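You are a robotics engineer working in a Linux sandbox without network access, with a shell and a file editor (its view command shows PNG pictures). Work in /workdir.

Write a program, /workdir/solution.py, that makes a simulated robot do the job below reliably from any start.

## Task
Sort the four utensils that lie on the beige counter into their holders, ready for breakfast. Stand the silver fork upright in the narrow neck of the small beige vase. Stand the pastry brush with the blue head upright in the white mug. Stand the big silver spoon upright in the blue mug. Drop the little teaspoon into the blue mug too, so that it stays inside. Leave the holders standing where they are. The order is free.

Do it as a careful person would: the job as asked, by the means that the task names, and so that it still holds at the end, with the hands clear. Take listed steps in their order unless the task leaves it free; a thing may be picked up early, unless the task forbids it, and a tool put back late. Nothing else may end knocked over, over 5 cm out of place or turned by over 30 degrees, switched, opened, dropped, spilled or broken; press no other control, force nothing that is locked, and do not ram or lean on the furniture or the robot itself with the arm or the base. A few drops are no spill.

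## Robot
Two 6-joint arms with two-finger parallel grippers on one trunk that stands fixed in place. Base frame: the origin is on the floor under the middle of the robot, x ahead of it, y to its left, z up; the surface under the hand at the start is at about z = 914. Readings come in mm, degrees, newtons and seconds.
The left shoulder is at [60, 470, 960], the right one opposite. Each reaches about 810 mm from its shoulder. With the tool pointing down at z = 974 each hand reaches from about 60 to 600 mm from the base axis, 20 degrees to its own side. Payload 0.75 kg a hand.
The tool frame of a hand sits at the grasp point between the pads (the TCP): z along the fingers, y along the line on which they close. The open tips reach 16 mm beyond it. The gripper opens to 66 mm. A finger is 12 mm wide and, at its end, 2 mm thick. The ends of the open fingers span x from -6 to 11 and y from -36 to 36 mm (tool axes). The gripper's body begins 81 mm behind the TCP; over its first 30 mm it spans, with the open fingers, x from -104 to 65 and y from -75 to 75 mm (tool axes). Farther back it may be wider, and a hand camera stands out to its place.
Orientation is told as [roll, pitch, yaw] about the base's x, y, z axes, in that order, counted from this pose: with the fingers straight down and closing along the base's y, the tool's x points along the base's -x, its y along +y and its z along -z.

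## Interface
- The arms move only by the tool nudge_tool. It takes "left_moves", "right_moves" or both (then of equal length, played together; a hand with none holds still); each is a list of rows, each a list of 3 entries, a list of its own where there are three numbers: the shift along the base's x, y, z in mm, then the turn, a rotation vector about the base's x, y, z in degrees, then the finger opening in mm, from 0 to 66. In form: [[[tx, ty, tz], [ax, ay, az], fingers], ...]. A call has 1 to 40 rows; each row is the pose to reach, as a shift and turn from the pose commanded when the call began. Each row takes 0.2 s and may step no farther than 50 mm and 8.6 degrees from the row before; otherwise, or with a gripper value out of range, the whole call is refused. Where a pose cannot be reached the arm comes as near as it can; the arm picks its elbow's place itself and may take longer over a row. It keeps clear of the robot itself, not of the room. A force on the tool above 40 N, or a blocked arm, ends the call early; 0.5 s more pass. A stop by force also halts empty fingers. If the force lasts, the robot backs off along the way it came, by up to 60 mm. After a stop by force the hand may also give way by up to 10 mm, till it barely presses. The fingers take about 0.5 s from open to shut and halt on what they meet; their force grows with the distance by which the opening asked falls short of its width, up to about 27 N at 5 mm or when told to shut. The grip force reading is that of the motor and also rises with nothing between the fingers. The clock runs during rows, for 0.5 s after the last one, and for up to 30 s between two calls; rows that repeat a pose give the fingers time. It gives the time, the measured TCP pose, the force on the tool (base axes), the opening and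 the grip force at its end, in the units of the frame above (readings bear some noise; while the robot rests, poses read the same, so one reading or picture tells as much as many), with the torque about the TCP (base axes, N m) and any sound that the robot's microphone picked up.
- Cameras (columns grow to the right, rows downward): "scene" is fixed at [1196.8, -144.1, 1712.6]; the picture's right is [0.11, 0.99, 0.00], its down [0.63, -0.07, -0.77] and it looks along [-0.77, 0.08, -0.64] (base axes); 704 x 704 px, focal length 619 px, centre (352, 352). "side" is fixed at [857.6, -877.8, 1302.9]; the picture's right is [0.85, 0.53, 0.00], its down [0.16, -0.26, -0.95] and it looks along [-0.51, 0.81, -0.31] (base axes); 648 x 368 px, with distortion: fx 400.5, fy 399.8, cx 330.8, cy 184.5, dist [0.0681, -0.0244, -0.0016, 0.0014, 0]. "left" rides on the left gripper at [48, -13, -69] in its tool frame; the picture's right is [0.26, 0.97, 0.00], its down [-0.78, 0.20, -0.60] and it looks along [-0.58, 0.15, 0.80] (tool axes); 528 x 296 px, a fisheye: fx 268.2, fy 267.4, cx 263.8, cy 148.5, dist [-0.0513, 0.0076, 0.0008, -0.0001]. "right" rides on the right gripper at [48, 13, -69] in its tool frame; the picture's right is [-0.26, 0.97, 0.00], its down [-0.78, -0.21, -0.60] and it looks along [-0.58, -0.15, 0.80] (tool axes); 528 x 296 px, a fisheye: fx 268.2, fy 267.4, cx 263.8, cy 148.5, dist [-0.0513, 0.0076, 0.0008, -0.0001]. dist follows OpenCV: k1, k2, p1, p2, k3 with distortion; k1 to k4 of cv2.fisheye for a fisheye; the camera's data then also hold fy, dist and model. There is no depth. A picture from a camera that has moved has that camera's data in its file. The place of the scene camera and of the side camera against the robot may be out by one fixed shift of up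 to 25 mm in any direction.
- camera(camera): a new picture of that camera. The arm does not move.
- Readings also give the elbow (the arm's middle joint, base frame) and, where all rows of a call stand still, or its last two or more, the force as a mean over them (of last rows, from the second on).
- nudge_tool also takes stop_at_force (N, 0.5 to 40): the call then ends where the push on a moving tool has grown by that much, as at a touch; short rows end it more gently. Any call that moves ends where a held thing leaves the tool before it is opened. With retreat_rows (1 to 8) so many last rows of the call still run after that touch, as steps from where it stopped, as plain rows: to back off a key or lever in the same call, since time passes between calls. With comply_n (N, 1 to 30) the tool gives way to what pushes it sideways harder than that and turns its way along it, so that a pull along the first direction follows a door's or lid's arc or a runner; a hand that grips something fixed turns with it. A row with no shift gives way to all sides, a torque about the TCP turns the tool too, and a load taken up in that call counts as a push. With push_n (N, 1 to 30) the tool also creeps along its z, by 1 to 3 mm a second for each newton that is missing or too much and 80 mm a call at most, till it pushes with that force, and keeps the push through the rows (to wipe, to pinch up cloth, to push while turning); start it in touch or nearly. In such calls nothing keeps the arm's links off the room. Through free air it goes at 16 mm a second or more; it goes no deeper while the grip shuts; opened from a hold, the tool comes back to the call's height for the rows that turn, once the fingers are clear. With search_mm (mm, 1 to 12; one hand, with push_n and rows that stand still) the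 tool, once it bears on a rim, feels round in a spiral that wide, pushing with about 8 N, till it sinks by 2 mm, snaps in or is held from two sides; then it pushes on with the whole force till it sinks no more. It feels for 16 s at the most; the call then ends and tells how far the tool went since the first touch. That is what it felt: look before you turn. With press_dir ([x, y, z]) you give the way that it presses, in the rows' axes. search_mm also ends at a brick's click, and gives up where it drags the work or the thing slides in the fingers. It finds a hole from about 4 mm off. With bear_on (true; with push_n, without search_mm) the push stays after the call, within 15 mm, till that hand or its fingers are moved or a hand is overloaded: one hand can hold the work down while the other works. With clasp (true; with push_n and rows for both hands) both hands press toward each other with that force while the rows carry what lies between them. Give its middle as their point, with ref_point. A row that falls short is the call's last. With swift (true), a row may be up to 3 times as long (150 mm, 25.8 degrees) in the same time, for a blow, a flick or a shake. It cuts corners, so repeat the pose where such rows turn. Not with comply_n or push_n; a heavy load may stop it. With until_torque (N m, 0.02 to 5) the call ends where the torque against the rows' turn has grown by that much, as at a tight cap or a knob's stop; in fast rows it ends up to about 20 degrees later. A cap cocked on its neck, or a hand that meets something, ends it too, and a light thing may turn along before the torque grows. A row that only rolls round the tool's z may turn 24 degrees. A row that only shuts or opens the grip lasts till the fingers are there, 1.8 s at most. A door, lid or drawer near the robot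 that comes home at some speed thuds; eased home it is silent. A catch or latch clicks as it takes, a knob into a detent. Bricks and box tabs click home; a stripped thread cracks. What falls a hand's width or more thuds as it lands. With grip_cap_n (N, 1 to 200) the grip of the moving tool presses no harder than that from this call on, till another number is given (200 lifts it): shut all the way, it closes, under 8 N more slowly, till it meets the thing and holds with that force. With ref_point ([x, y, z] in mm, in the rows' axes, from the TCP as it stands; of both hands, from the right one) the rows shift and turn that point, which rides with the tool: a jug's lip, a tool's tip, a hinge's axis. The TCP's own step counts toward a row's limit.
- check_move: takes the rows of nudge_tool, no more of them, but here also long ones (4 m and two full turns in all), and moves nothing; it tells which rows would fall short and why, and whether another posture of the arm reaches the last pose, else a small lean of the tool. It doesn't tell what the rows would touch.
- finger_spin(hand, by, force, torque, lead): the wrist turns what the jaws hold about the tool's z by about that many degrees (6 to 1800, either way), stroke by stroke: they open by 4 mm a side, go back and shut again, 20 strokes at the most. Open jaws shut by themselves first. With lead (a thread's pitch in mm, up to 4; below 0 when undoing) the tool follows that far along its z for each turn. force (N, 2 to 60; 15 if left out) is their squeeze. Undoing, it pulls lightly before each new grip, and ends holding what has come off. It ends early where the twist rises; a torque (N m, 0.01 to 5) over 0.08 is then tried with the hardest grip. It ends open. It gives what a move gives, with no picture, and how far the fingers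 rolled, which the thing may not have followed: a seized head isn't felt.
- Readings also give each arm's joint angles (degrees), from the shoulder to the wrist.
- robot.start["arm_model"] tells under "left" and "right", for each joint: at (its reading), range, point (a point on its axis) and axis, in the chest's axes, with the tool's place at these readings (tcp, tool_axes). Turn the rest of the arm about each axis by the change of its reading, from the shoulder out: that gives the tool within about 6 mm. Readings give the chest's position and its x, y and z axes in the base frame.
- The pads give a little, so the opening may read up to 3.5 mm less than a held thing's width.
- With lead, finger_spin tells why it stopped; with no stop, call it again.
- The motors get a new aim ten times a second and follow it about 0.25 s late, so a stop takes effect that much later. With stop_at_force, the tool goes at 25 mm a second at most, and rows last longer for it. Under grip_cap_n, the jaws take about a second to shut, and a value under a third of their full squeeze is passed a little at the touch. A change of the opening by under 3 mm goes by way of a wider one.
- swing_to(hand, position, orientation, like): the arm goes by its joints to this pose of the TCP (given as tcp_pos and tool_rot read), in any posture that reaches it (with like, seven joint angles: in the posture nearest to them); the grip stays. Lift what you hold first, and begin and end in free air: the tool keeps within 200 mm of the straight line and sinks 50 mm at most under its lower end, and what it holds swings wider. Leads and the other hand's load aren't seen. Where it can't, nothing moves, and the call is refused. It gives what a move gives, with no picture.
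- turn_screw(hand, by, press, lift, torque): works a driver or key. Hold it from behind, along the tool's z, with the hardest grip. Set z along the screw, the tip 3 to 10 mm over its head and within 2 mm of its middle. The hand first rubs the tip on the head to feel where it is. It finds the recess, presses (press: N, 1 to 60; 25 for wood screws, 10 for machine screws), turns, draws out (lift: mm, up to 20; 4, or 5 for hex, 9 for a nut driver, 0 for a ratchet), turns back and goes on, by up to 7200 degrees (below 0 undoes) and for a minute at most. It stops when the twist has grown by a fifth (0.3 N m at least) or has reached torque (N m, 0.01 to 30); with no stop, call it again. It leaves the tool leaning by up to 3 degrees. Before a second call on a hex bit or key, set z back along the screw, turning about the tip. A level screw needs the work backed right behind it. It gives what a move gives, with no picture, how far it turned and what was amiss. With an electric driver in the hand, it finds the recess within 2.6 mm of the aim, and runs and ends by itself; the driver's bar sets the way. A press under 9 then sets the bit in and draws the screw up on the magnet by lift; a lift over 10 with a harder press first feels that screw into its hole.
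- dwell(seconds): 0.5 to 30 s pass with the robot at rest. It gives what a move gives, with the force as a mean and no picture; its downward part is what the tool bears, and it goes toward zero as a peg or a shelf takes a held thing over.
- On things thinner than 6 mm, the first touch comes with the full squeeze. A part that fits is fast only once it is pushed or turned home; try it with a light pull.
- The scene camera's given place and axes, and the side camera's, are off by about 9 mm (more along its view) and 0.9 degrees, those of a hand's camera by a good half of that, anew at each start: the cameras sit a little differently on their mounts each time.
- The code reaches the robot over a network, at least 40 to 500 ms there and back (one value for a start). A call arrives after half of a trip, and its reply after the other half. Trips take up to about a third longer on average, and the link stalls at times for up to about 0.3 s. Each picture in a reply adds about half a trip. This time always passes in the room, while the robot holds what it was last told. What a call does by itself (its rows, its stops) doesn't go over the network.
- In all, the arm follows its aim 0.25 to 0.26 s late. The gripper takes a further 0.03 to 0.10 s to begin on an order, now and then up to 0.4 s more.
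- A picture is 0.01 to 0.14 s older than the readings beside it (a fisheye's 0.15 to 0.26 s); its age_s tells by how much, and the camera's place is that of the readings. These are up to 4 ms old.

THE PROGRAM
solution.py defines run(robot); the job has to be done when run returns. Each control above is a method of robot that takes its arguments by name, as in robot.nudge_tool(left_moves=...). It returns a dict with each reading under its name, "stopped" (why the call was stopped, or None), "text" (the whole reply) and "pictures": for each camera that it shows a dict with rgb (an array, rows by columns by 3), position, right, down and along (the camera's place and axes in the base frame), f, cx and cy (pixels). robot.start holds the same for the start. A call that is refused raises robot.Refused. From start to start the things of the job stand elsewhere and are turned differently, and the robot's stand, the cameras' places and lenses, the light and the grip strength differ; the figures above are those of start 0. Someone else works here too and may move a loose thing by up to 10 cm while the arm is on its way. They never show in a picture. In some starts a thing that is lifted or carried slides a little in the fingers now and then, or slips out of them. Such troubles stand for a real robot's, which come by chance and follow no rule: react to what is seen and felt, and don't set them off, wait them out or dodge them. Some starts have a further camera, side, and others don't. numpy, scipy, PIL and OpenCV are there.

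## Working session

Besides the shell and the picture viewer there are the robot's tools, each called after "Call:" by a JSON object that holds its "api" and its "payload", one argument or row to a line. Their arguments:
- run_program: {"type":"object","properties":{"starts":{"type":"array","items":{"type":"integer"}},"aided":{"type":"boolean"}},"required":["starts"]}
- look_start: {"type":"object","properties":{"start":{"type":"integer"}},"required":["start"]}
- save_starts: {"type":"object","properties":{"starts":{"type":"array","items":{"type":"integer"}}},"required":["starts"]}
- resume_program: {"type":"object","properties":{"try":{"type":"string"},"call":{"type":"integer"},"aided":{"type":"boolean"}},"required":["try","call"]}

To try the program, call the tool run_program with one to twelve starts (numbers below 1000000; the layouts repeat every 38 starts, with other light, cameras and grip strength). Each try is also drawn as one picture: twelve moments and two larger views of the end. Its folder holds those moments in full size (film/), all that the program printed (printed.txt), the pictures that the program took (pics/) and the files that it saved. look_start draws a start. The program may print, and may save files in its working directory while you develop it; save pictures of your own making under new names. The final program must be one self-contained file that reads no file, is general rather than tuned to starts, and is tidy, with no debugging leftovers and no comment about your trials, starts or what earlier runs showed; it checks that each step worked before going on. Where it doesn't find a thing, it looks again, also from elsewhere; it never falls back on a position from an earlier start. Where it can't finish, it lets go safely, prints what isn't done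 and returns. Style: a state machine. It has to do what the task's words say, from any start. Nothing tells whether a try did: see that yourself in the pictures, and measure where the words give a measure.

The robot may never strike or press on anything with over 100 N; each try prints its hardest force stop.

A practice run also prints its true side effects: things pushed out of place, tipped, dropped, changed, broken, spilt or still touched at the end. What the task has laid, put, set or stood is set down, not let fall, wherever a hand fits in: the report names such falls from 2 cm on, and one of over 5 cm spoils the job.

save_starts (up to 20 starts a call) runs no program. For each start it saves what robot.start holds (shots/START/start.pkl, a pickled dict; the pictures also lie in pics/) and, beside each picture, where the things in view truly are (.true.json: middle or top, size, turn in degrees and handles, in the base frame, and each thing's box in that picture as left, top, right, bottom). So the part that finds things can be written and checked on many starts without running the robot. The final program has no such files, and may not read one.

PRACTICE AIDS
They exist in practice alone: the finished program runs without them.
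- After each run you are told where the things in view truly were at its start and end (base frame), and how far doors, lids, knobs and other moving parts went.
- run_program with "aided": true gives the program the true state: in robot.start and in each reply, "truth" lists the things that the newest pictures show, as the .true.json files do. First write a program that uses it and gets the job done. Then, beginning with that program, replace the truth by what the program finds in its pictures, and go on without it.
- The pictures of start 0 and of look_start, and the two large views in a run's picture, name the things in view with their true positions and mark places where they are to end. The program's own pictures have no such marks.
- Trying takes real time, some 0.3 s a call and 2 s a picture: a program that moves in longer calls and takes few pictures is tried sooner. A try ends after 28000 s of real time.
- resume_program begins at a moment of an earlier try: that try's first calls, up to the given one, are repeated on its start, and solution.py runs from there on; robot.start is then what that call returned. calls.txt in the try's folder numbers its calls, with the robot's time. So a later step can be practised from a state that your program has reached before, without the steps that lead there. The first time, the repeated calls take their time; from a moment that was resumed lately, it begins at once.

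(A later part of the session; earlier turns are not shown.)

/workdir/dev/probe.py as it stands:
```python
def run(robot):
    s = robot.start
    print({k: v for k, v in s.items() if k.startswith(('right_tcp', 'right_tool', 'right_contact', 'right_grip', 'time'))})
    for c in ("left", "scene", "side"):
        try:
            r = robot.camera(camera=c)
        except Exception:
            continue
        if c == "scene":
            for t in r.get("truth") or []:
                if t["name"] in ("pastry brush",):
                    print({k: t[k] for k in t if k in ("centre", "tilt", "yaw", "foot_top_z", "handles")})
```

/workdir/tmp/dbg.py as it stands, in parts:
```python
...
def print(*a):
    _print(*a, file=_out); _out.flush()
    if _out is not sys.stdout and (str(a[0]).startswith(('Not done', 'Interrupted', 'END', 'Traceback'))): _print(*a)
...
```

Call:
{"api": "run_program", "payload": {
  "starts": [368,406,444,352,369,370,378,344,356,371,374,376]
}}

```text
start 368: the program ran to its end; ended at 499 s after 227 calls; force stops 0; side effects: none; picture: runs/032_start368/film.png
truly, at the start (base frame, mm): spoon middle [565.0, 67.0, 923.0], turned -167.0 degrees; mug middle [659.0, -51.0, 961.0], turned 88.0 degrees; fork middle [644.0, -454.0, 925.0], turned 75.0 degrees; small vase middle [678.0, -172.0, 959.0], turned -100.0 degrees; pastry brush middle [700.0, -293.0, 920.0], turned -5.0 degrees; mug middle [514.0, -159.0, 961.0], turned 109.0 degrees; teaspoon middle [529.0, 261.0, 921.0], turned -86.0 degrees
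truly, at the end (base frame, mm): spoon middle [639.0, -92.0, 1014.0], turned 48.0 degrees; mug middle [659.0, -51.0, 961.0], turned 88.0 degrees; fork middle [677.0, -191.0, 1008.0], turned -97.0 degrees; small vase middle [678.0, -172.0, 959.0], turned -100.0 degrees; pastry brush middle [495.0, -155.0, 1023.0], turned 140.0 degrees; mug middle [514.0, -159.0, 961.0], turned 109.0 degrees; teaspoon middle [644.0, -44.0, 989.0], turned -57.0 degrees
truly, parts that move: utensil drawer slides from 0 (shut) to 380 (open) mm: 0 at the start, 0 to 0 on the way, 0 at the end; dial turns from 0 (shut) to 355 (open) degrees: 0 at the start, 0 to 0 on the way, 0 at the end

start 406: the program ran to its end; ended at 567 s after 235 calls; force stops 0; side effects: none; picture: runs/032_start406/film.png
truly, at the start (base frame, mm): spoon middle [565.0, 67.0, 923.0], turned -167.0 degrees; mug middle [659.0, -51.0, 961.0], turned 88.0 degrees; fork middle [644.0, -454.0, 925.0], turned 75.0 degrees; small vase middle [678.0, -172.0, 959.0], turned -100.0 degrees; pastry brush middle [700.0, -293.0, 920.0], turned -5.0 degrees; mug middle [514.0, -159.0, 961.0], turned 109.0 degrees; teaspoon middle [529.0, 261.0, 921.0], turned -86.0 degrees
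truly, at the end (base frame, mm): spoon middle [644.0, -96.0, 1013.0], turned 50.0 degrees; mug middle [659.0, -51.0, 961.0], turned 88.0 degrees; fork middle [673.0, -190.0, 1008.0], turned -103.0 degrees; small vase middle [678.0, -172.0, 959.0], turned -100.0 degrees; pastry brush middle [495.0, -154.0, 1023.0], turned 139.0 degrees; mug middle [514.0, -159.0, 961.0], turned 109.0 degrees; teaspoon middle [636.0, -52.0, 988.0], turned -29.0 degrees
truly, parts that move: dial turns from 0 (shut) to 355 (open) degrees: 0 at the start, 0 to 0 on the way, 0 at the end
The spoon is in the blue mug, but seems to slant.

start 444: the program ran to its end; ended at 449 s after 235 calls; force stops 1, the hardest at 40 N; side effects: none; picture: runs/032_start444/film.png
truly, at the start (base frame, mm): spoon middle [565.0, 67.0, 923.0], turned -167.0 degrees; mug middle [659.0, -51.0, 961.0], turned 88.0 degrees; fork middle [644.0, -454.0, 925.0], turned 75.0 degrees; small vase middle [678.0, -172.0, 959.0], turned -100.0 degrees; pastry brush middle [700.0, -293.0, 920.0], turned -5.0 degrees; mug middle [514.0, -159.0, 961.0], turned 109.0 degrees; teaspoon middle [529.0, 261.0, 921.0], turned -86.0 degrees
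truly, at the end (base frame, mm): spoon middle [640.0, -93.0, 1013.0], turned 53.0 degrees; mug middle [659.0, -51.0, 961.0], turned 88.0 degrees; fork middle [674.0, -191.0, 1008.0], turned -98.0 degrees; small vase middle [678.0, -172.0, 959.0], turned -100.0 degrees; pastry brush middle [494.0, -156.0, 1023.0], turned 145.0 degrees; mug middle [514.0, -159.0, 961.0], turned 109.0 degrees; teaspoon middle [641.0, -46.0, 989.0], turned -59.0 degrees
truly, parts that move: dial turns from 0 (shut) to 355 (open) degrees: 0 at the start, 0 to 0 on the way, 0 at the end
Interrupted in grasp: stopped in row 1 (right hand): the force on the tool passed its limit at 40 N (the readings are from after the stop); the commanded pose is now the measured one

start 352: the program ran to its end; ended at 479 s after 211 calls; force stops 0; side effects: none; picture: runs/032_start352/film.png
truly, at the start (base frame, mm): spoon middle [450.0, 104.0, 923.0], turned 0.0 degrees; mug middle [537.0, -55.0, 961.0], turned -144.0 degrees; fork middle [566.0, -305.0, 925.0], turned 76.0 degrees; small vase middle [670.0, -155.0, 959.0], turned 165.0 degrees; pastry brush middle [371.0, -228.0, 920.0], turned -166.0 degrees; mug middle [313.0, -120.0, 961.0], turned -170.0 degrees; teaspoon middle [395.0, 207.0, 921.0], turned 26.0 degrees
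truly, at the end (base frame, mm): spoon middle [547.0, -15.0, 1013.0], turned -80.0 degrees; mug middle [537.0, -55.0, 961.0], turned -144.0 degrees; fork middle [662.0, -172.0, 1008.0], turned -115.0 degrees; small vase middle [670.0, -155.0, 959.0], turned 165.0 degrees; pastry brush middle [332.0, -151.0, 1023.0], turned -87.0 degrees; mug middle [313.0, -120.0, 961.0], turned -170.0 degrees; teaspoon middle [572.0, -60.0, 987.0], turned 161.0 degrees; towel drawer middle [486.0, -493.0, 751.0], slid to 0.0 (shut 0.0, open 380.0); cutlery drawer middle [486.0, 522.0, 751.0], slid to 0.0 (shut 0.0, open 380.0)
truly, parts that move: dial turns from 0 (shut) to 355 (open) degrees: 0 at the start, 0 to 0 on the way, 0 at the end; towel drawer slides from 0 (shut) to 380 (open) mm: 0 at the start, 0 to 0 on the way, 0 at the end; utensil drawer slides from 0 (shut) to 380 (open) mm: 0 at the start, 0 to 0 on the way, 0 at the end; cutlery drawer slides from 0 (shut) to 380 (open) mm: 0 at the start, 0 to 0 on the way, 0 at the end
Interrupted in grasp: stopped in row 2 (right hand): the held thing left the tool; the commanded pose is now the measured one

start 369: the program ran to its end; ended at 480 s after 229 calls; force stops 0; side effects: none; picture: runs/032_start369/film.png
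truly, at the start (base frame, mm): spoon middle [469.0, 214.0, 923.0], turned 177.0 degrees; mug middle [621.0, -16.0, 961.0], turned -12.0 degrees; fork middle [555.0, -419.0, 925.0], turned 132.0 degrees; small vase middle [680.0, -118.0, 959.0], turned -105.0 degrees; pastry brush middle [384.0, -285.0, 920.0], turned -94.0 degrees; mug middle [407.0, -37.0, 961.0], turned 21.0 degrees; teaspoon middle [624.0, 187.0, 921.0], turned 89.0 degrees
truly, at the end (base frame, mm): spoon middle [623.0, -30.0, 997.0], turned 128.0 degrees; mug middle [622.0, -14.0, 961.0], turned -13.0 degrees; fork middle [672.0, -135.0, 1008.0], turned -119.0 degrees; small vase middle [680.0, -118.0, 959.0], turned -105.0 degrees; pastry brush middle [356.0, -44.0, 1023.0], turned -167.0 degrees; mug middle [407.0, -37.0, 961.0], turned 21.0 degrees; teaspoon middle [584.0, -30.0, 989.0], turned 36.0 degrees
truly, parts that move: dial turns from 0 (shut) to 355 (open) degrees: 0 at the start, 0 to 0 on the way, 0 at the end
Interrupted in grasp: stopped in row 7 (right hand): the held thing left the tool; the commanded pose is now the measured one
The spoon is in the blue mug, but seems to slant.

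start 370: the program ran to its end; ended at 452 s after 228 calls; force stops 0; side effects: none; picture: runs/032_start370/film.png
truly, at the start (base frame, mm): spoon middle [471.0, 180.0, 923.0], turned 81.0 degrees; mug middle [454.0, 10.0, 961.0], turned 180.0 degrees; fork middle [555.0, -350.0, 925.0], turned 125.0 degrees; small vase middle [624.0, 40.0, 959.0], turned 46.0 degrees; pastry brush middle [492.0, -220.0, 920.0], turned 0.0 degrees; mug middle [454.0, -117.0, 961.0], turned 140.0 degrees; teaspoon middle [395.0, 304.0, 921.0], turned 86.0 degrees
truly, at the end (base frame, mm): spoon middle [483.0, 38.0, 1013.0], turned -111.0 degrees; mug middle [454.0, 10.0, 961.0], turned 180.0 degrees; fork middle [617.0, 23.0, 1008.0], turned -114.0 degrees; small vase middle [624.0, 40.0, 959.0], turned 46.0 degrees; pastry brush middle [461.0, -97.0, 1024.0], turned 101.0 degrees; mug middle [454.0, -117.0, 961.0], turned 140.0 degrees; teaspoon middle [493.0, -4.0, 987.0], turned 175.0 degrees; cutlery drawer middle [486.0, 422.0, 751.0], slid to 0.0 (shut 0.0, open 380.0)
truly, parts that move: dial turns from 0 (shut) to 355 (open) degrees: 0 at the start, 0 to 0 on the way, 0 at the end; cutlery drawer slides from 0 (shut) to 380 (open) mm: 0 at the start, 0 to 0 on the way, 0 at the end; utensil drawer slides from 0 (shut) to 380 (open) mm: 0 at the start, 0 to 0 on the way, 0 at the end
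Interrupted in recover: stopped in row 1 (left hand): the held thing left the tool; the commanded pose is now the measured one

start 378: the program ran to its end; ended at 431 s after 203 calls; force stops 0; side effects: none; picture: runs/032_start378/film.png
truly, at the start (base frame, mm): spoon middle [549.0, 185.0, 923.0], turned 8.0 degrees; mug middle [570.0, 72.0, 961.0], turned 4.0 degrees; fork middle [526.0, -322.0, 925.0], turned 115.0 degrees; small vase middle [598.0, -74.0, 959.0], turned -22.0 degrees; pastry brush middle [618.0, -168.0, 920.0], turned -11.0 degrees; mug middle [398.0, -108.0, 961.0], turned 77.0 degrees; teaspoon middle [383.0, 291.0, 921.0], turned 96.0 degrees
truly, at the end (base frame, mm): spoon middle [555.0, 101.0, 1013.0], turned -93.0 degrees; mug middle [570.0, 72.0, 961.0], turned 4.0 degrees; fork middle [594.0, -93.0, 1008.0], turned -103.0 degrees; small vase middle [598.0, -74.0, 959.0], turned -22.0 degrees; pastry brush middle [365.0, -110.0, 1023.0], turned 151.0 degrees; mug middle [398.0, -108.0, 961.0], turned 77.0 degrees; teaspoon middle [577.0, 60.0, 988.0], turned -173.0 degrees
truly, parts that move: dial turns from 0 (shut) to 355 (open) degrees: 0 at the start, 0 to 0 on the way, 0 at the end; utensil drawer slides from 0 (shut) to 380 (open) mm: 0 at the start, 0 to 0 on the way, 0 at the end; cutlery drawer slides from 0 (shut) to 380 (open) mm: 0 at the start, 0 to 0 on the way, 0 at the end
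The spoon is in the blue mug, but seems to slant.

start 344: the program ran to its end; ended at 434 s after 212 calls; force stops 0; side effects: none; picture: runs/032_start344/film.png
truly, at the start (base frame, mm): spoon middle [643.0, 269.0, 923.0], turned 164.0 degrees; mug middle [493.0, 98.0, 961.0], turned -67.0 degrees; fork middle [429.0, -290.0, 925.0], turned -110.0 degrees; small vase middle [615.0, 122.0, 959.0], turned 148.0 degrees; pastry brush middle [609.0, -154.0, 920.0], turned 169.0 degrees; mug middle [422.0, -61.0, 961.0], turned 162.0 degrees; teaspoon middle [487.0, 350.0, 921.0], turned -118.0 degrees
truly, at the end (base frame, mm): spoon middle [490.0, 145.0, 1012.0], turned -109.0 degrees; mug middle [493.0, 98.0, 961.0], turned -67.0 degrees; fork middle [620.0, 104.0, 1008.0], turned -72.0 degrees; small vase middle [615.0, 122.0, 959.0], turned 148.0 degrees; pastry brush middle [436.0, -35.0, 1023.0], turned 98.0 degrees; mug middle [422.0, -61.0, 961.0], turned 162.0 degrees; teaspoon middle [485.0, 88.0, 989.0], turned 79.0 degrees
truly, parts that move: dial turns from 0 (shut) to 355 (open) degrees: 0 at the start, 0 to 0 on the way, 0 at the end; utensil drawer slides from 0 (shut) to 380 (open) mm: 0 at the start, 0 to 0 on the way, 0 at the end; cutlery drawer slides from 0 (shut) to 380 (open) mm: 0 at the start, 0 to 0 on the way, 0 at the end

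start 356: the program ran to its end; ended at 413 s after 198 calls; force stops 0; side effects: none; picture: runs/032_start356/film.png
truly, at the start (base frame, mm): spoon middle [466.0, 139.0, 923.0], turned 179.0 degrees; mug middle [408.0, 37.0, 961.0], turned 136.0 degrees; fork middle [404.0, -304.0, 925.0], turned -48.0 degrees; small vase middle [577.0, 14.0, 959.0], turned -114.0 degrees; pastry brush middle [418.0, -170.0, 920.0], turned 0.0 degrees; mug middle [441.0, -92.0, 961.0], turned 7.0 degrees; teaspoon middle [490.0, 226.0, 921.0], turned 176.0 degrees
truly, at the end (base frame, mm): spoon middle [395.0, 10.0, 1014.0], turned 23.0 degrees; mug middle [408.0, 37.0, 961.0], turned 136.0 degrees; fork middle [575.0, -6.0, 1012.0], turned -102.0 degrees; small vase middle [577.0, 14.0, 959.0], turned -114.0 degrees; pastry brush middle [445.0, -92.0, 1024.0], turned 159.0 degrees; mug middle [494.0, -100.0, 961.0], turned 7.0 degrees; teaspoon middle [434.0, 48.0, 987.0], turned -111.0 degrees
truly, parts that move: dial turns from 0 (shut) to 355 (open) degrees: 0 at the start, 0 to 0 on the way, 0 at the end; utensil drawer slides from 0 (shut) to 380 (open) mm: 0 at the start, 0 to 0 on the way, 0 at the end

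start 371: the program ran to its end; ended at 368 s after 188 calls; force stops 0; side effects: none; picture: runs/032_start371/film.png
truly, at the start (base frame, mm): spoon middle [438.0, 171.0, 923.0], turned 0.0 degrees; mug middle [412.0, 98.0, 961.0], turned 180.0 degrees; fork middle [523.0, -253.0, 925.0], turned -26.0 degrees; small vase middle [549.0, 87.0, 959.0], turned 19.0 degrees; pastry brush middle [410.0, -140.0, 920.0], turned 173.0 degrees; mug middle [375.0, -10.0, 961.0], turned -161.0 degrees; teaspoon middle [482.0, 263.0, 921.0], turned 151.0 degrees
truly, at the end (base frame, mm): spoon middle [426.0, 128.0, 1013.0], turned -79.0 degrees; mug middle [412.0, 98.0, 961.0], turned -180.0 degrees; fork middle [542.0, 70.0, 1008.0], turned -110.0 degrees; small vase middle [549.0, 87.0, 959.0], turned 19.0 degrees; pastry brush middle [409.0, -33.0, 1023.0], turned -61.0 degrees; mug middle [375.0, -10.0, 961.0], turned -161.0 degrees; teaspoon middle [425.0, 72.0, 989.0], turned 70.0 degrees
truly, parts that move: dial turns from 0 (shut) to 355 (open) degrees: 0 at the start, 0 to 0 on the way, 0 at the end; utensil drawer slides from 0 (shut) to 380 (open) mm: 0 at the start, 0 to 0 on the way, 0 at the end

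start 374: the program ran to its end; ended at 493 s after 226 calls; force stops 0; side effects: none; picture: runs/032_start374/film.png
truly, at the start (base frame, mm): spoon middle [508.0, 357.0, 923.0], turned -154.0 degrees; mug middle [481.0, 116.0, 961.0], turned -46.0 degrees; fork middle [584.0, -309.0, 925.0], turned -39.0 degrees; small vase middle [704.0, 149.0, 959.0], turned -25.0 degrees; pastry brush middle [546.0, -124.0, 920.0], turned 180.0 degrees; mug middle [520.0, -18.0, 961.0], turned 165.0 degrees; teaspoon middle [671.0, 330.0, 921.0], turned 91.0 degrees; towel drawer middle [486.0, -493.0, 751.0], slid to 0.0 (shut 0.0, open 380.0)
truly, at the end (base frame, mm): spoon middle [441.0, 114.0, 1012.0], turned 27.0 degrees; mug middle [481.0, 116.0, 961.0], turned -46.0 degrees; fork middle [696.0, 163.0, 1010.0], turned 120.0 degrees; small vase middle [704.0, 149.0, 959.0], turned -25.0 degrees; pastry brush middle [536.0, -56.0, 1023.0], turned -87.0 degrees; mug middle [520.0, -18.0, 961.0], turned 166.0 degrees; teaspoon middle [492.0, 139.0, 988.0], turned -151.0 degrees; towel drawer middle [486.0, -493.0, 751.0], slid to 0.0 (shut 0.0, open 380.0); cutlery drawer middle [486.0, 522.0, 751.0], slid to 0.0 (shut 0.0, open 380.0)
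truly, parts that move: towel drawer slides from 0 (shut) to 380 (open) mm: 0 at the start, 0 to 0 on the way, 0 at the end; utensil drawer slides from 0 (shut) to 380 (open) mm: 0 at the start, 0 to 0 on the way, 0 at the end; dial turns from 0 (shut) to 355 (open) degrees: 0 at the start, 0 to 0 on the way, 0 at the end; cutlery drawer slides from 0 (shut) to 380 (open) mm: 0 at the start, 0 to 0 on the way, 0 at the end
Interrupted in grasp: stopped in row 9 (right hand): the held thing left the tool; the commanded pose is now the measured one

start 376: the program ran to its end; ended at 561 s after 230 calls; force stops 0; side effects: none; picture: runs/032_start376/film.png
truly, at the start (base frame, mm): spoon middle [608.0, 269.0, 923.0], turned 8.0 degrees; mug middle [428.0, 176.0, 961.0], turned -159.0 degrees; fork middle [509.0, -262.0, 925.0], turned -121.0 degrees; small vase middle [667.0, 71.0, 959.0], turned 101.0 degrees; pastry brush middle [620.0, -97.0, 920.0], turned 98.0 degrees; mug middle [473.0, 39.0, 961.0], turned -144.0 degrees; teaspoon middle [675.0, 390.0, 921.0], turned 141.0 degrees
truly, at the end (base frame, mm): spoon middle [453.0, 211.0, 1013.0], turned -102.0 degrees; mug middle [428.0, 176.0, 961.0], turned -159.0 degrees; fork middle [662.0, 85.0, 1010.0], turned 118.0 degrees; small vase middle [667.0, 71.0, 959.0], turned 101.0 degrees; pastry brush middle [519.0, 39.0, 1023.0], turned -11.0 degrees; mug middle [473.0, 39.0, 961.0], turned -144.0 degrees; teaspoon middle [423.0, 167.0, 988.0], turned 38.0 degrees
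truly, parts that move: dial turns from 0 (shut) to 355 (open) degrees: 0 at the start, 0 to 0 on the way, 0 at the end
```

```bash
cd /workdir && cat tmp/ends.py tmp/p2.py; python tmp/ends.py 032; ls runs/032_start369 runs/032_start369/pics | head -150 | paste -sd' '; cut -c1-150 runs/032_start369/calls.txt | sed -n 1,240p | awk '{print $1,$2,$3,$4,$5,$6,$7}' | paste -sd'|' | cut -c1-9000
```

```text
import sys,glob,cv2,numpy as np
ims=[]
for d in sorted(glob.glob(f'/workdir/runs/{sys.argv[1]}_start*')):
    f=sorted(glob.glob(d+'/film/*.png'))[-1]
    im=cv2.imread(f); h,w=im.shape[:2]
    im=cv2.resize(im[int(.2*h):int(.75*h),int(.2*w):int(.85*w)],(420,355),interpolation=cv2.INTER_CUBIC)
    cv2.putText(im,d.split('start')[-1],(4,20),0,0.7,(0,255,255),2)
    ims.append(im)
while len(ims)%4: ims.append(np.zeros_like(ims[0]))
cv2.imwrite('/workdir/tmp/m.png',np.vstack([np.hstack(ims[i:i+4]) for i in range(0,len(ims),4)]))
import sys,glob,cv2,numpy as np
# p2.py cols run:id,id ...
cols=int(sys.argv[1]); ims=[]
for a in sys.argv[2:]:
    run,ids=a.split(':')
    for i in ids.split(','):
        f=glob.glob(f'/workdir/runs/{run}/pics/{int(i):03d}_*.png')[0]
        im=cv2.imread(f)
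        if 'scene' in f:
            im=cv2.resize(im[280:502,150:546],(528,296),interpolation=cv2.INTER_CUBIC)
        cv2.putText(im,run[4:]+' '+f.split('/')[-1][:-4],(4,16),0,0.5,(0,255,255),1)
        ims.append(im)
while len(ims)%cols: ims.append(np.zeros_like(ims[0]))
cv2.imwrite('/workdir/tmp/m.png',np.vstack([np.hstack(ims[i:i+cols]) for i in range(0,len(ims),cols)]))
runs/032_start369: calls.txt film film.png pics printed.txt solution.py  runs/032_start369/pics: 000_left.json 000_left.png 000_right.json 000_right.png 000_scene.json 000_scene.png 000_side.json 000_side.png 004_left.json 004_left.png 005_right.json 005_right.png 009_left.json 009_left.png 010_right.json 010_right.png 016_left.json 016_left.png 017_right.json 017_right.png 021_left.json 021_left.png 022_right.json 022_right.png 025_left.json 025_left.png 026_right.json 026_right.png 029_scene.json 029_scene.png 032_scene.json 032_scene.png 033_right.json 033_right.png 035_scene.json 035_scene.png 036_right.json 036_right.png 038_scene.json 038_scene.png 039_right.json 039_right.png 055_scene.json 055_scene.png 057_left.json 057_left.png 061_left.json 061_left.png 068_right.json 068_right.png 072_right.json 072_right.png 077_scene.json 077_scene.png 078_right.json 078_right.png 080_scene.json 080_scene.png 081_right.json 081_right.png 094_scene.json 094_scene.png 095_left.json 095_left.png 098_scene.json 098_scene.png 099_left.json 099_left.png 106_scene.json 106_scene.png 107_left.json 107_left.png 116_scene.json 116_scene.png 117_left.json 117_left.png 118_right.json 118_right.png 122_scene.json 122_scene.png 123_left.json 123_left.png 125_scene.json 125_scene.png 126_left.json 126_left.png 136_scene.json 136_scene.png 137_right.json 137_right.png 140_scene.json 140_scene.png 141_right.json 141_right.png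 144_scene.json 144_scene.png 145_right.json 145_right.png 154_scene.json 154_scene.png 155_left.json 155_left.png 156_right.json 156_right.png 159_scene.json 159_scene.png 160_left.json 160_left.png 162_scene.json 162_scene.png 163_left.json 163_left.png 174_scene.json 174_scene.png 175_right.json 175_right.png 177_scene.json 177_scene.png 178_right.json 178_right.png 189_scene.json 189_scene.png 190_left.json 190_left.png 195_scene.json 195_scene.png 196_left.json 196_left.png 202_scene.json 202_scene.png 203_left.json 203_left.png 211_scene.json 211_scene.png 212_left.json 212_left.png 213_right.json 213_right.png 216_scene.json 216_scene.png 217_right.json
1 6.4 s nudge_tool   |2 8.3 s nudge_tool   |3 8.4 s camera   |4 8.6 s camera   |5 14.7 s nudge_tool   |6 19.1 s nudge_tool   |7 19.2 s camera   |8 19.4 s camera   |9 25.3 s nudge_tool   |10 32.0 s nudge_tool   |11 33.5 s nudge_tool   |12 33.6 s camera   |13 33.8 s camera   |14 40.0 s nudge_tool   |15 44.4 s nudge_tool   |16 44.5 s camera   |17 44.7 s camera   |18 47.8 s nudge_tool   |19 47.9 s camera   |20 48.1 s camera   |21 54.4 s nudge_tool   |22 54.5 s camera   |23 75.8 s nudge_tool   |24 75.9 s camera   |25 76.1 s camera   |26 79.7 s nudge_tool   |27 79.8 s camera   |28 80.0 s camera   |29 83.7 s nudge_tool   |30 83.8 s camera   |31 84.0 s camera   |32 86.1 s nudge_tool   |33 87.3 s nudge_tool   |34 88.5 s nudge_tool   |35 89.8 s nudge_tool   |36 91.4 s nudge_tool   |37 93.7 s nudge_tool   |38 95.1 s nudge_tool   |39 96.7 s nudge_tool   |40 98.4 s nudge_tool   |41 101.0 s nudge_tool   |42 106.4 s nudge_tool   |43 106.6 s camera   |44 111.7 s nudge_tool   |45 111.8 s camera   |46 117.5 s nudge_tool   |47 122.5 s nudge_tool   |48 122.7 s camera   |49 128.4 s nudge_tool   |50 130.2 s nudge_tool   |51 135.9 s nudge_tool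   |52 138.1 s nudge_tool   |53 138.2 s camera   |54 143.7 s nudge_tool   |55 149.6 s nudge_tool   |56 149.7 s camera   |57 154.6 s nudge_tool   |58 165.1 s nudge_tool   |59 165.2 s camera   |60 165.4 s camera   |61 169.5 s nudge_tool   |62 169.7 s camera   |63 169.8 s camera   |64 171.9 s nudge_tool   |65 173.2 s nudge_tool   |66 174.4 s nudge_tool   |67 175.6 s nudge_tool   |68 176.9 s nudge_tool   |69 178.5 s nudge_tool   |70 180.6 s nudge_tool   |71 183.0 s nudge_tool   |72 191.1 s nudge_tool   |73 197.6 s nudge_tool   |74 197.7 s camera   |75 197.9 s camera   |76 201.1 s nudge_tool   |77 202.9 s nudge_tool   |78 203.0 s camera   |79 203.2 s camera   |80 205.4 s nudge_tool   |81 206.7 s nudge_tool   |82 208.7 s nudge_tool   |83 209.9 s nudge_tool   |84 211.9 s nudge_tool   |85 213.2 s nudge_tool   |86 213.3 s camera   |87 213.5 s camera   |88 216.3 s nudge_tool   |89 217.6 s nudge_tool   |90 218.8 s nudge_tool   |91 220.0 s nudge_tool   |92 221.7 s nudge_tool   |93 223.3 s nudge_tool   |94 225.7 s nudge_tool   |95 225.8 s camera   |96 226.0 s camera   |97 226.2 s camera   |98 238.4 s nudge_tool   |99 245.3 s nudge_tool   |100 245.5 s camera   |101 245.7 s camera   |102 249.3 s nudge_tool   |103 249.4 s camera   |104 249.6 s camera   |105 251.7 s nudge_tool   |106 252.9 s nudge_tool   |107 254.2 s nudge_tool   |108 255.8 s nudge_tool   |109 257.8 s nudge_tool   |110 260.3 s nudge_tool   |111 267.8 s nudge_tool   |112 274.3 s nudge_tool   |113 274.5 s camera   |114 274.6 s camera   |115 277.6 s nudge_tool   |116 279.4 s nudge_tool   |117 279.5 s camera   |118 279.7 s camera   |119 282.3 s nudge_tool   |120 284.6 s nudge_tool   |121 284.7 s camera   |122 284.9 s camera   |123 287.3 s nudge_tool   |124 288.6 s nudge_tool   |125 289.8 s nudge_tool   |126 291.6 s nudge_tool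   |127 292.9 s nudge_tool   |128 294.5 s nudge_tool   |129 296.2 s nudge_tool   |130 298.6 s nudge_tool   |131 298.7 s camera   |132 298.9 s camera   |133 299.1 s camera   |134 306.6 s nudge_tool   |135 311.1 s nudge_tool   |136 311.2 s camera   |137 311.4 s camera   |138 315.4 s nudge_tool   |139 315.5 s camera   |140 315.7 s camera   |141 317.9 s nudge_tool   |142 319.1 s nudge_tool   |143 320.9 s nudge_tool   |144 322.8 s nudge_tool   |145 324.8 s nudge_tool   |146 327.4 s nudge_tool   |147 328.6 s nudge_tool   |148 334.3 s nudge_tool   |149 340.7 s nudge_tool   |150 340.9 s camera   |151 341.1 s camera   |152 343.8 s nudge_tool   |153 343.9 s camera   |154 344.1 s camera   |155 346.6 s nudge_tool   |156 347.8 s nudge_tool   |157 349.4 s nudge_tool   |158 350.7 s nudge_tool   |159 352.3 s nudge_tool   |160 354.9 s nudge_tool   |161 362.4 s nudge_tool   |162 368.8 s nudge_tool   |163 373.2 s nudge_tool   |164 373.4 s camera   |165 373.5 s camera   |166 375.9 s nudge_tool   |167 377.1 s nudge_tool   |168 378.4 s nudge_tool   |169 380.2 s nudge_tool   |170 380.4 s camera   |171 380.5 s camera   |172 382.3 s nudge_tool   |173 384.4 s nudge_tool   |174 386.6 s nudge_tool   |175 387.8 s nudge_tool   |176 389.2 s nudge_tool   |177 389.4 s camera   |178 389.6 s camera   |179 391.3 s nudge_tool   |180 392.6 s nudge_tool   |181 393.8 s nudge_tool   |182 395.0 s nudge_tool   |183 397.5 s nudge_tool   |184 399.1 s nudge_tool   |185 401.6 s nudge_tool   |186 401.7 s camera   |187 401.9 s camera   |188 402.1 s camera   |189 408.0 s nudge_tool   |190 413.5 s nudge_tool   |191 413.6 s camera   |192 413.8 s camera   |193 416.9 s nudge_tool   |194 417.1 s camera   |195 417.2 s camera   |196 419.3 s nudge_tool   |197 420.6 s nudge_tool   |198 421.8 s nudge_tool   |199 423.4 s nudge_tool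   |200 425.5 s nudge_tool   |201 427.9 s nudge_tool   |202 434.2 s nudge_tool   |203 440.0 s nudge_tool   |204 440.1 s camera   |205 440.3 s camera   |206 443.5 s nudge_tool   |207 445.4 s nudge_tool   |208 445.5 s camera   |209 445.7 s camera   |210 447.6 s nudge_tool   |211 449.6 s nudge_tool   |212 451.8 s nudge_tool   |213 451.9 s camera   |214 452.1 s camera   |215 454.7 s nudge_tool   |216 455.9 s nudge_tool   |217 457.1 s nudge_tool   |218 458.3 s nudge_tool   |219 459.8 s nudge_tool   |220 461.4 s nudge_tool   |221 463.8 s nudge_tool   |222 463.9 s camera   |223 464.1 s camera   |224 464.3 s camera   |225 471.1 s nudge_tool   |226 479.4 s nudge_tool   |227 479.5 s camera   |228 479.7 s camera   |229 479.9 s camera   
```

View /workdir/tmp/m.png

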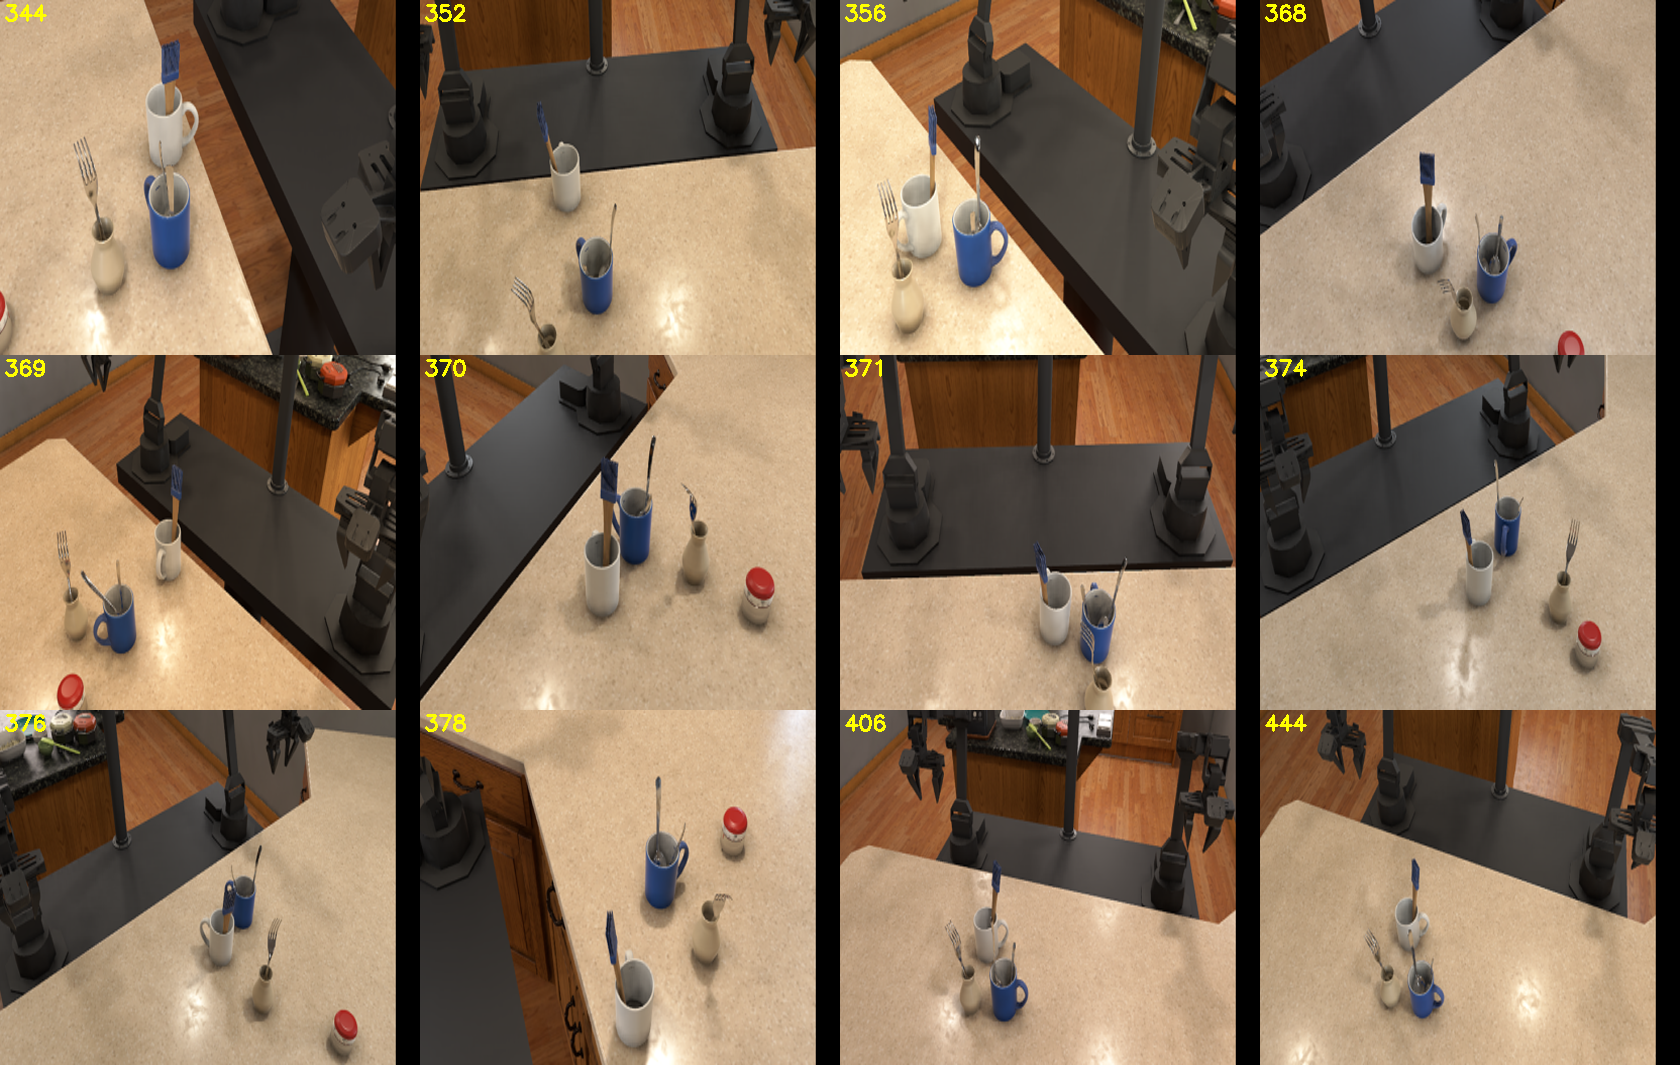

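View /workdir/runs/032_start369/film.png

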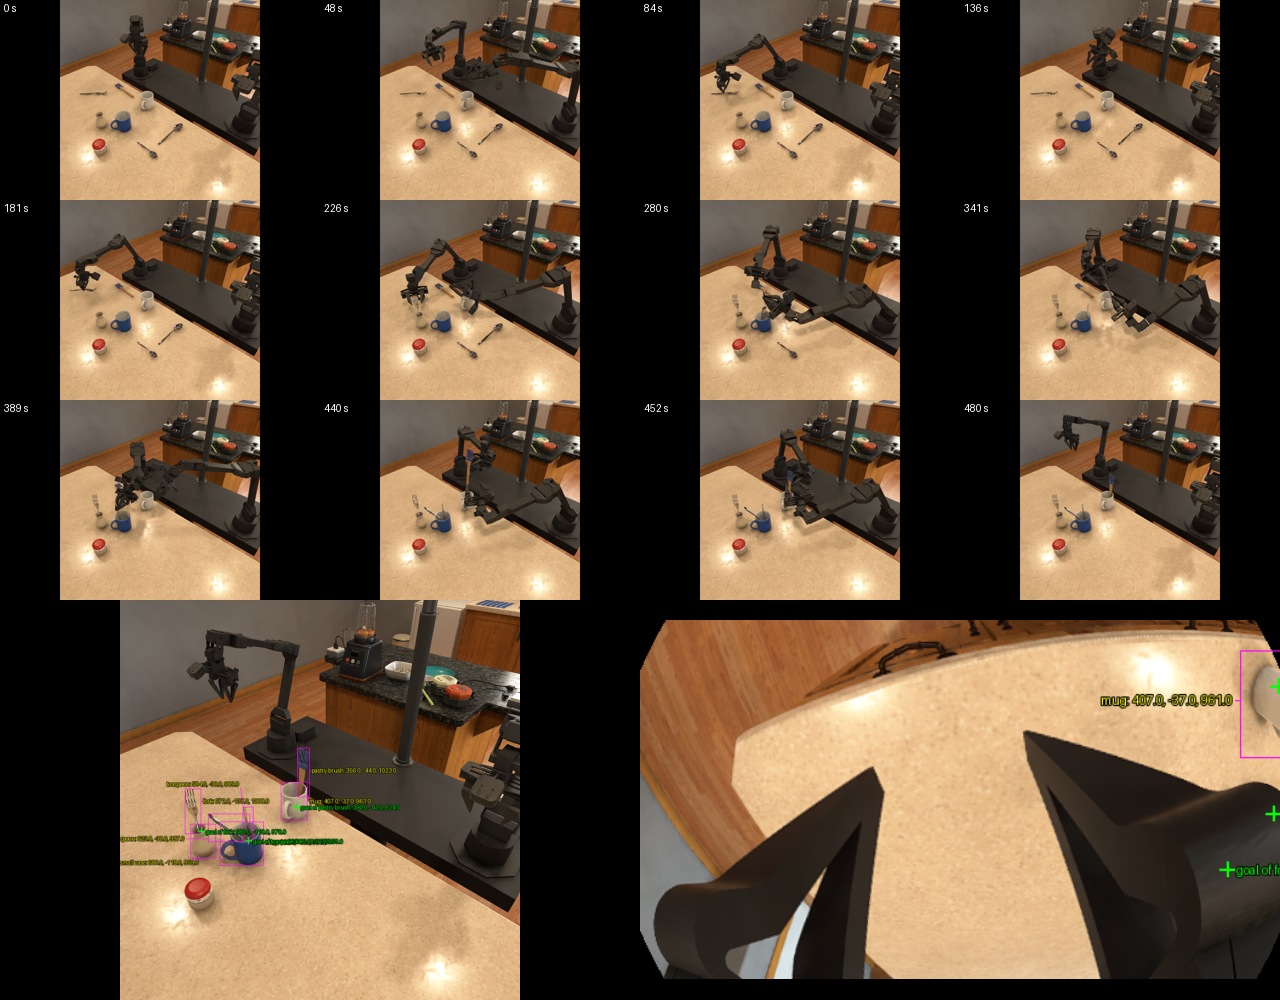

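```bash
cd /workdir && python tmp/p2.py 3 032_start369:154,155,156,189,190,195,196,202,203,211,212,213
```

```text
(no output)
```

View /workdir/tmp/m.png

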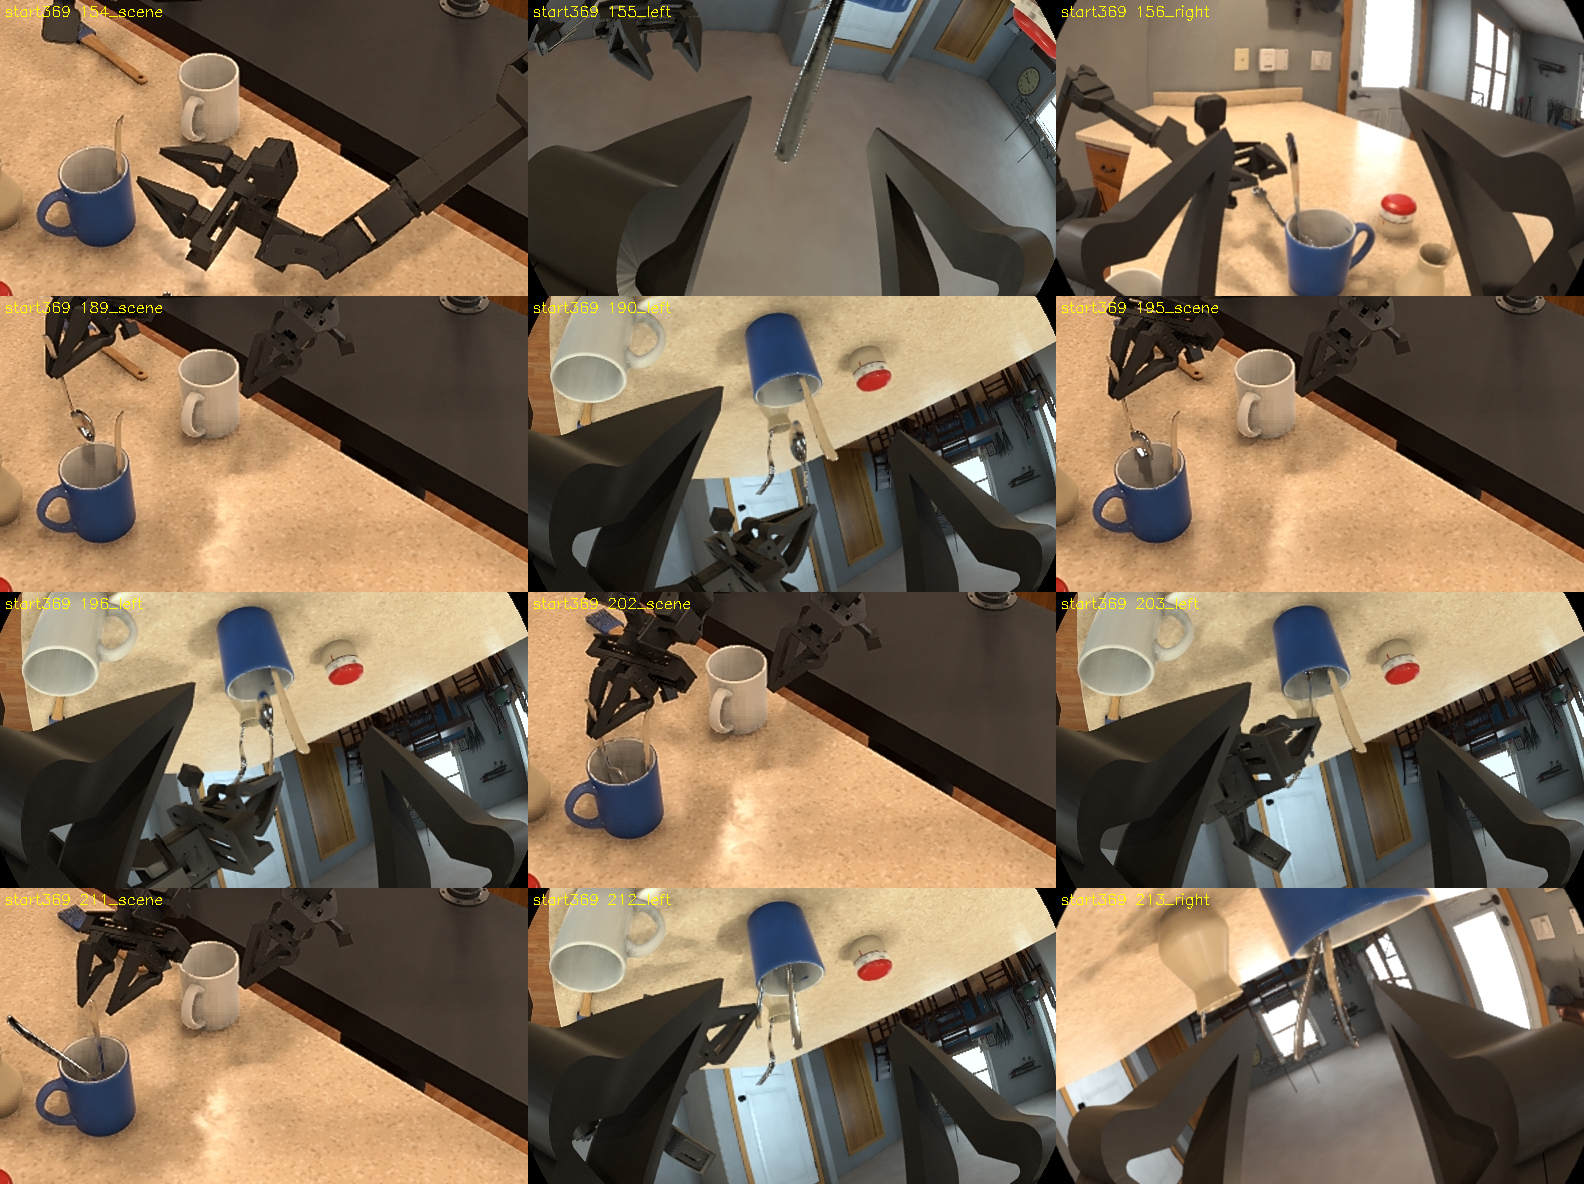

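```bash
cd /workdir && sed -n 170,190p runs/032_start369/calls.txt | cut -c1-400; cat > solution.py <<'E'
def run(robot):
    print(robot.start["right_tcp_pos"], robot.start["right_tool_rot"], robot.start["right_grip_width"], robot.start["right_contact_force"])
    for camera in ("scene", "left", "right"):
        r = robot.camera(camera=camera)
        if camera == "scene":
            for t in r.get("truth") or []:
                if t["name"] in ("spoon", "teaspoon") or t["name"] == "mug": print(t)
E
```

```text
170 380.4 s camera
171 380.5 s camera
172 382.3 s nudge_tool
173 384.4 s nudge_tool
174 386.6 s nudge_tool
175 387.8 s nudge_tool
176 389.2 s nudge_tool
177 389.4 s camera
178 389.6 s camera
179 391.3 s nudge_tool
180 392.6 s nudge_tool
181 393.8 s nudge_tool
182 395.0 s nudge_tool
183 397.5 s nudge_tool
184 399.1 s nudge_tool
185 401.6 s nudge_tool
186 401.7 s camera
187 401.9 s camera
188 402.1 s camera
189 408.0 s nudge_tool
190 413.5 s nudge_tool
```

Call:
{"api": "resume_program", "payload": {
  "try": "032_start369",
  "call": 181,
  "aided": true
}}

```text
start 369: the program ran to its end; ended at 394 s after 3 calls; force stops 0; side effects: teaspoon is still touched; picture: runs/033_start369/film.png
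truly, at the start (base frame, mm): spoon middle [469.0, 214.0, 923.0], turned 177.0 degrees; mug middle [621.0, -16.0, 961.0], turned -12.0 degrees; fork middle [555.0, -419.0, 925.0], turned 132.0 degrees; small vase middle [680.0, -118.0, 959.0], turned -105.0 degrees; pastry brush middle [384.0, -285.0, 920.0], turned -94.0 degrees; mug middle [407.0, -37.0, 961.0], turned 21.0 degrees; teaspoon middle [624.0, 187.0, 921.0], turned 89.0 degrees
truly, at the end (base frame, mm): spoon middle [593.0, 16.0, 1013.0], turned -73.0 degrees; mug middle [621.0, -16.0, 961.0], turned -12.0 degrees; fork middle [672.0, -135.0, 1008.0], turned -119.0 degrees; small vase middle [680.0, -118.0, 959.0], turned -105.0 degrees; pastry brush middle [384.0, -285.0, 920.0], turned -94.0 degrees; mug middle [407.0, -37.0, 961.0], turned 21.0 degrees; teaspoon middle [602.0, -35.0, 990.0], turned 121.0 degrees; dial middle [780.0, 18.0, 962.0], turned to 0.0 degrees (shut 0.0, open 355.0); kitchen timer middle [780.0, 18.0, 931.0], turned -90.0 degrees
truly, parts that move: dial turns from 0 (shut) to 355 (open) degrees: 0 at the start, 0 to 0 on the way, 0 at the end; utensil drawer slides from 0 (shut) to 380 (open) mm: 0 at the start, 0 to 0 on the way, 0 at the end; cutlery drawer slides from 0 (shut) to 380 (open) mm: 0 at the start, 0 to 0 on the way, 0 at the end; towel drawer slides from 0 (shut) to 380 (open) mm: 0 at the start, 0 to 0 on the way, 0 at the end
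[601.3, -38.6, 1025.5] [29.4, -64.1, -17.4] 6.1 [-2.6, -3.7, 3.2]
{'name': 'spoon', 'centre': [593.0, 16.0, 1013.0], 'size': [189.0, 39.0, 18.0], 'yaw': -73.0, 'tilt': 106, 'foot_top_z': [920.0, 1107.0], 'handles': [[591.0, 23.0, 1039.0]]}
{'name': 'mug', 'centre': [621.0, -16.0, 961.0], 'size': [116.0, 78.0, 95.0], 'yaw': -12.0, 'tilt': 0, 'foot_top_z': [914.0, 1009.0], 'handles': [[673.0, -26.0, 969.0]]}
{'name': 'mug', 'centre': [407.0, -37.0, 961.0], 'size': [116.0, 78.0, 95.0], 'yaw': 21.0, 'tilt': 0, 'foot_top_z': [914.0, 1009.0], 'handles': [[457.0, -17.0, 969.0]]}
{'name': 'teaspoon', 'centre': [602.0, -35.0, 990.0], 'size': [140.0, 29.0, 14.0], 'yaw': 121.0, 'tilt': 95, 'foot_top_z': [919.0, 1062.0], 'handles': [[604.0, -39.0, 1009.0]]}
```

Call:
{"api": "resume_program", "payload": {
  "try": "032_start369",
  "call": 184,
  "aided": true
}}

```text
start 369: the program ran to its end; ended at 400 s after 3 calls; force stops 0; side effects: teaspoon is still touched; mug is still touched; picture: runs/034_start369/film.png
truly, at the start (base frame, mm): spoon middle [469.0, 214.0, 923.0], turned 177.0 degrees; mug middle [621.0, -16.0, 961.0], turned -12.0 degrees; fork middle [555.0, -419.0, 925.0], turned 132.0 degrees; small vase middle [680.0, -118.0, 959.0], turned -105.0 degrees; pastry brush middle [384.0, -285.0, 920.0], turned -94.0 degrees; mug middle [407.0, -37.0, 961.0], turned 21.0 degrees; teaspoon middle [624.0, 187.0, 921.0], turned 89.0 degrees
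truly, at the end (base frame, mm): spoon middle [625.0, -46.0, 997.0], turned 124.0 degrees; mug middle [622.0, -25.0, 965.0], turned -12.0 degrees; fork middle [672.0, -135.0, 1008.0], turned -119.0 degrees; small vase middle [680.0, -118.0, 959.0], turned -105.0 degrees; pastry brush middle [384.0, -285.0, 920.0], turned -94.0 degrees; mug middle [407.0, -37.0, 961.0], turned 21.0 degrees; teaspoon middle [590.0, -50.0, 990.0], turned 81.0 degrees; dial middle [780.0, 18.0, 962.0], turned to 0.0 degrees (shut 0.0, open 355.0); kitchen timer middle [780.0, 18.0, 931.0], turned -90.0 degrees
truly, parts that move: dial turns from 0 (shut) to 355 (open) degrees: 0 at the start, 0 to 0 on the way, 0 at the end
[600.7, -38.1, 1026.6] [28.7, -64.1, -16.6] 45.8 [1.4, 1.9, 1.5]
{'name': 'spoon', 'centre': [625.0, -46.0, 997.0], 'size': [189.0, 39.0, 18.0], 'yaw': 124.0, 'tilt': 45, 'foot_top_z': [923.0, 1071.0], 'handles': [[636.0, -61.0, 1016.0]]}
{'name': 'mug', 'centre': [622.0, -25.0, 965.0], 'size': [116.0, 78.0, 95.0], 'yaw': -12.0, 'tilt': 10, 'foot_top_z': [908.0, 1022.0], 'handles': [[675.0, -37.0, 969.0]]}
{'name': 'mug', 'centre': [407.0, -37.0, 961.0], 'size': [116.0, 78.0, 95.0], 'yaw': 21.0, 'tilt': 0, 'foot_top_z': [914.0, 1009.0], 'handles': [[457.0, -17.0, 969.0]]}
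{'name': 'teaspoon', 'centre': [590.0, -50.0, 990.0], 'size': [140.0, 29.0, 14.0], 'yaw': 81.0, 'tilt': 73, 'foot_top_z': [920.0, 1060.0], 'handles': [[589.0, -57.0, 1008.0]]}
```

```bash
cd /workdir && cp solution.py tmp/probe.py && cp tmp/final_032.py solution.py && ls -d runs/03*/pics/* | grep -v "^runs/032" | grep png | tail -12
```

```text
runs/033_start369/pics/216_scene.png
runs/033_start369/pics/217_left.png
runs/033_start369/pics/218_right.png
runs/034_start369/pics/219_scene.png
runs/034_start369/pics/220_left.png
runs/034_start369/pics/221_right.png
```

```bash
cd /workdir && python tmp/p2.py 3 033_start369:216,217,218 034_start369:219,220,221
```

```text
(no output)
```

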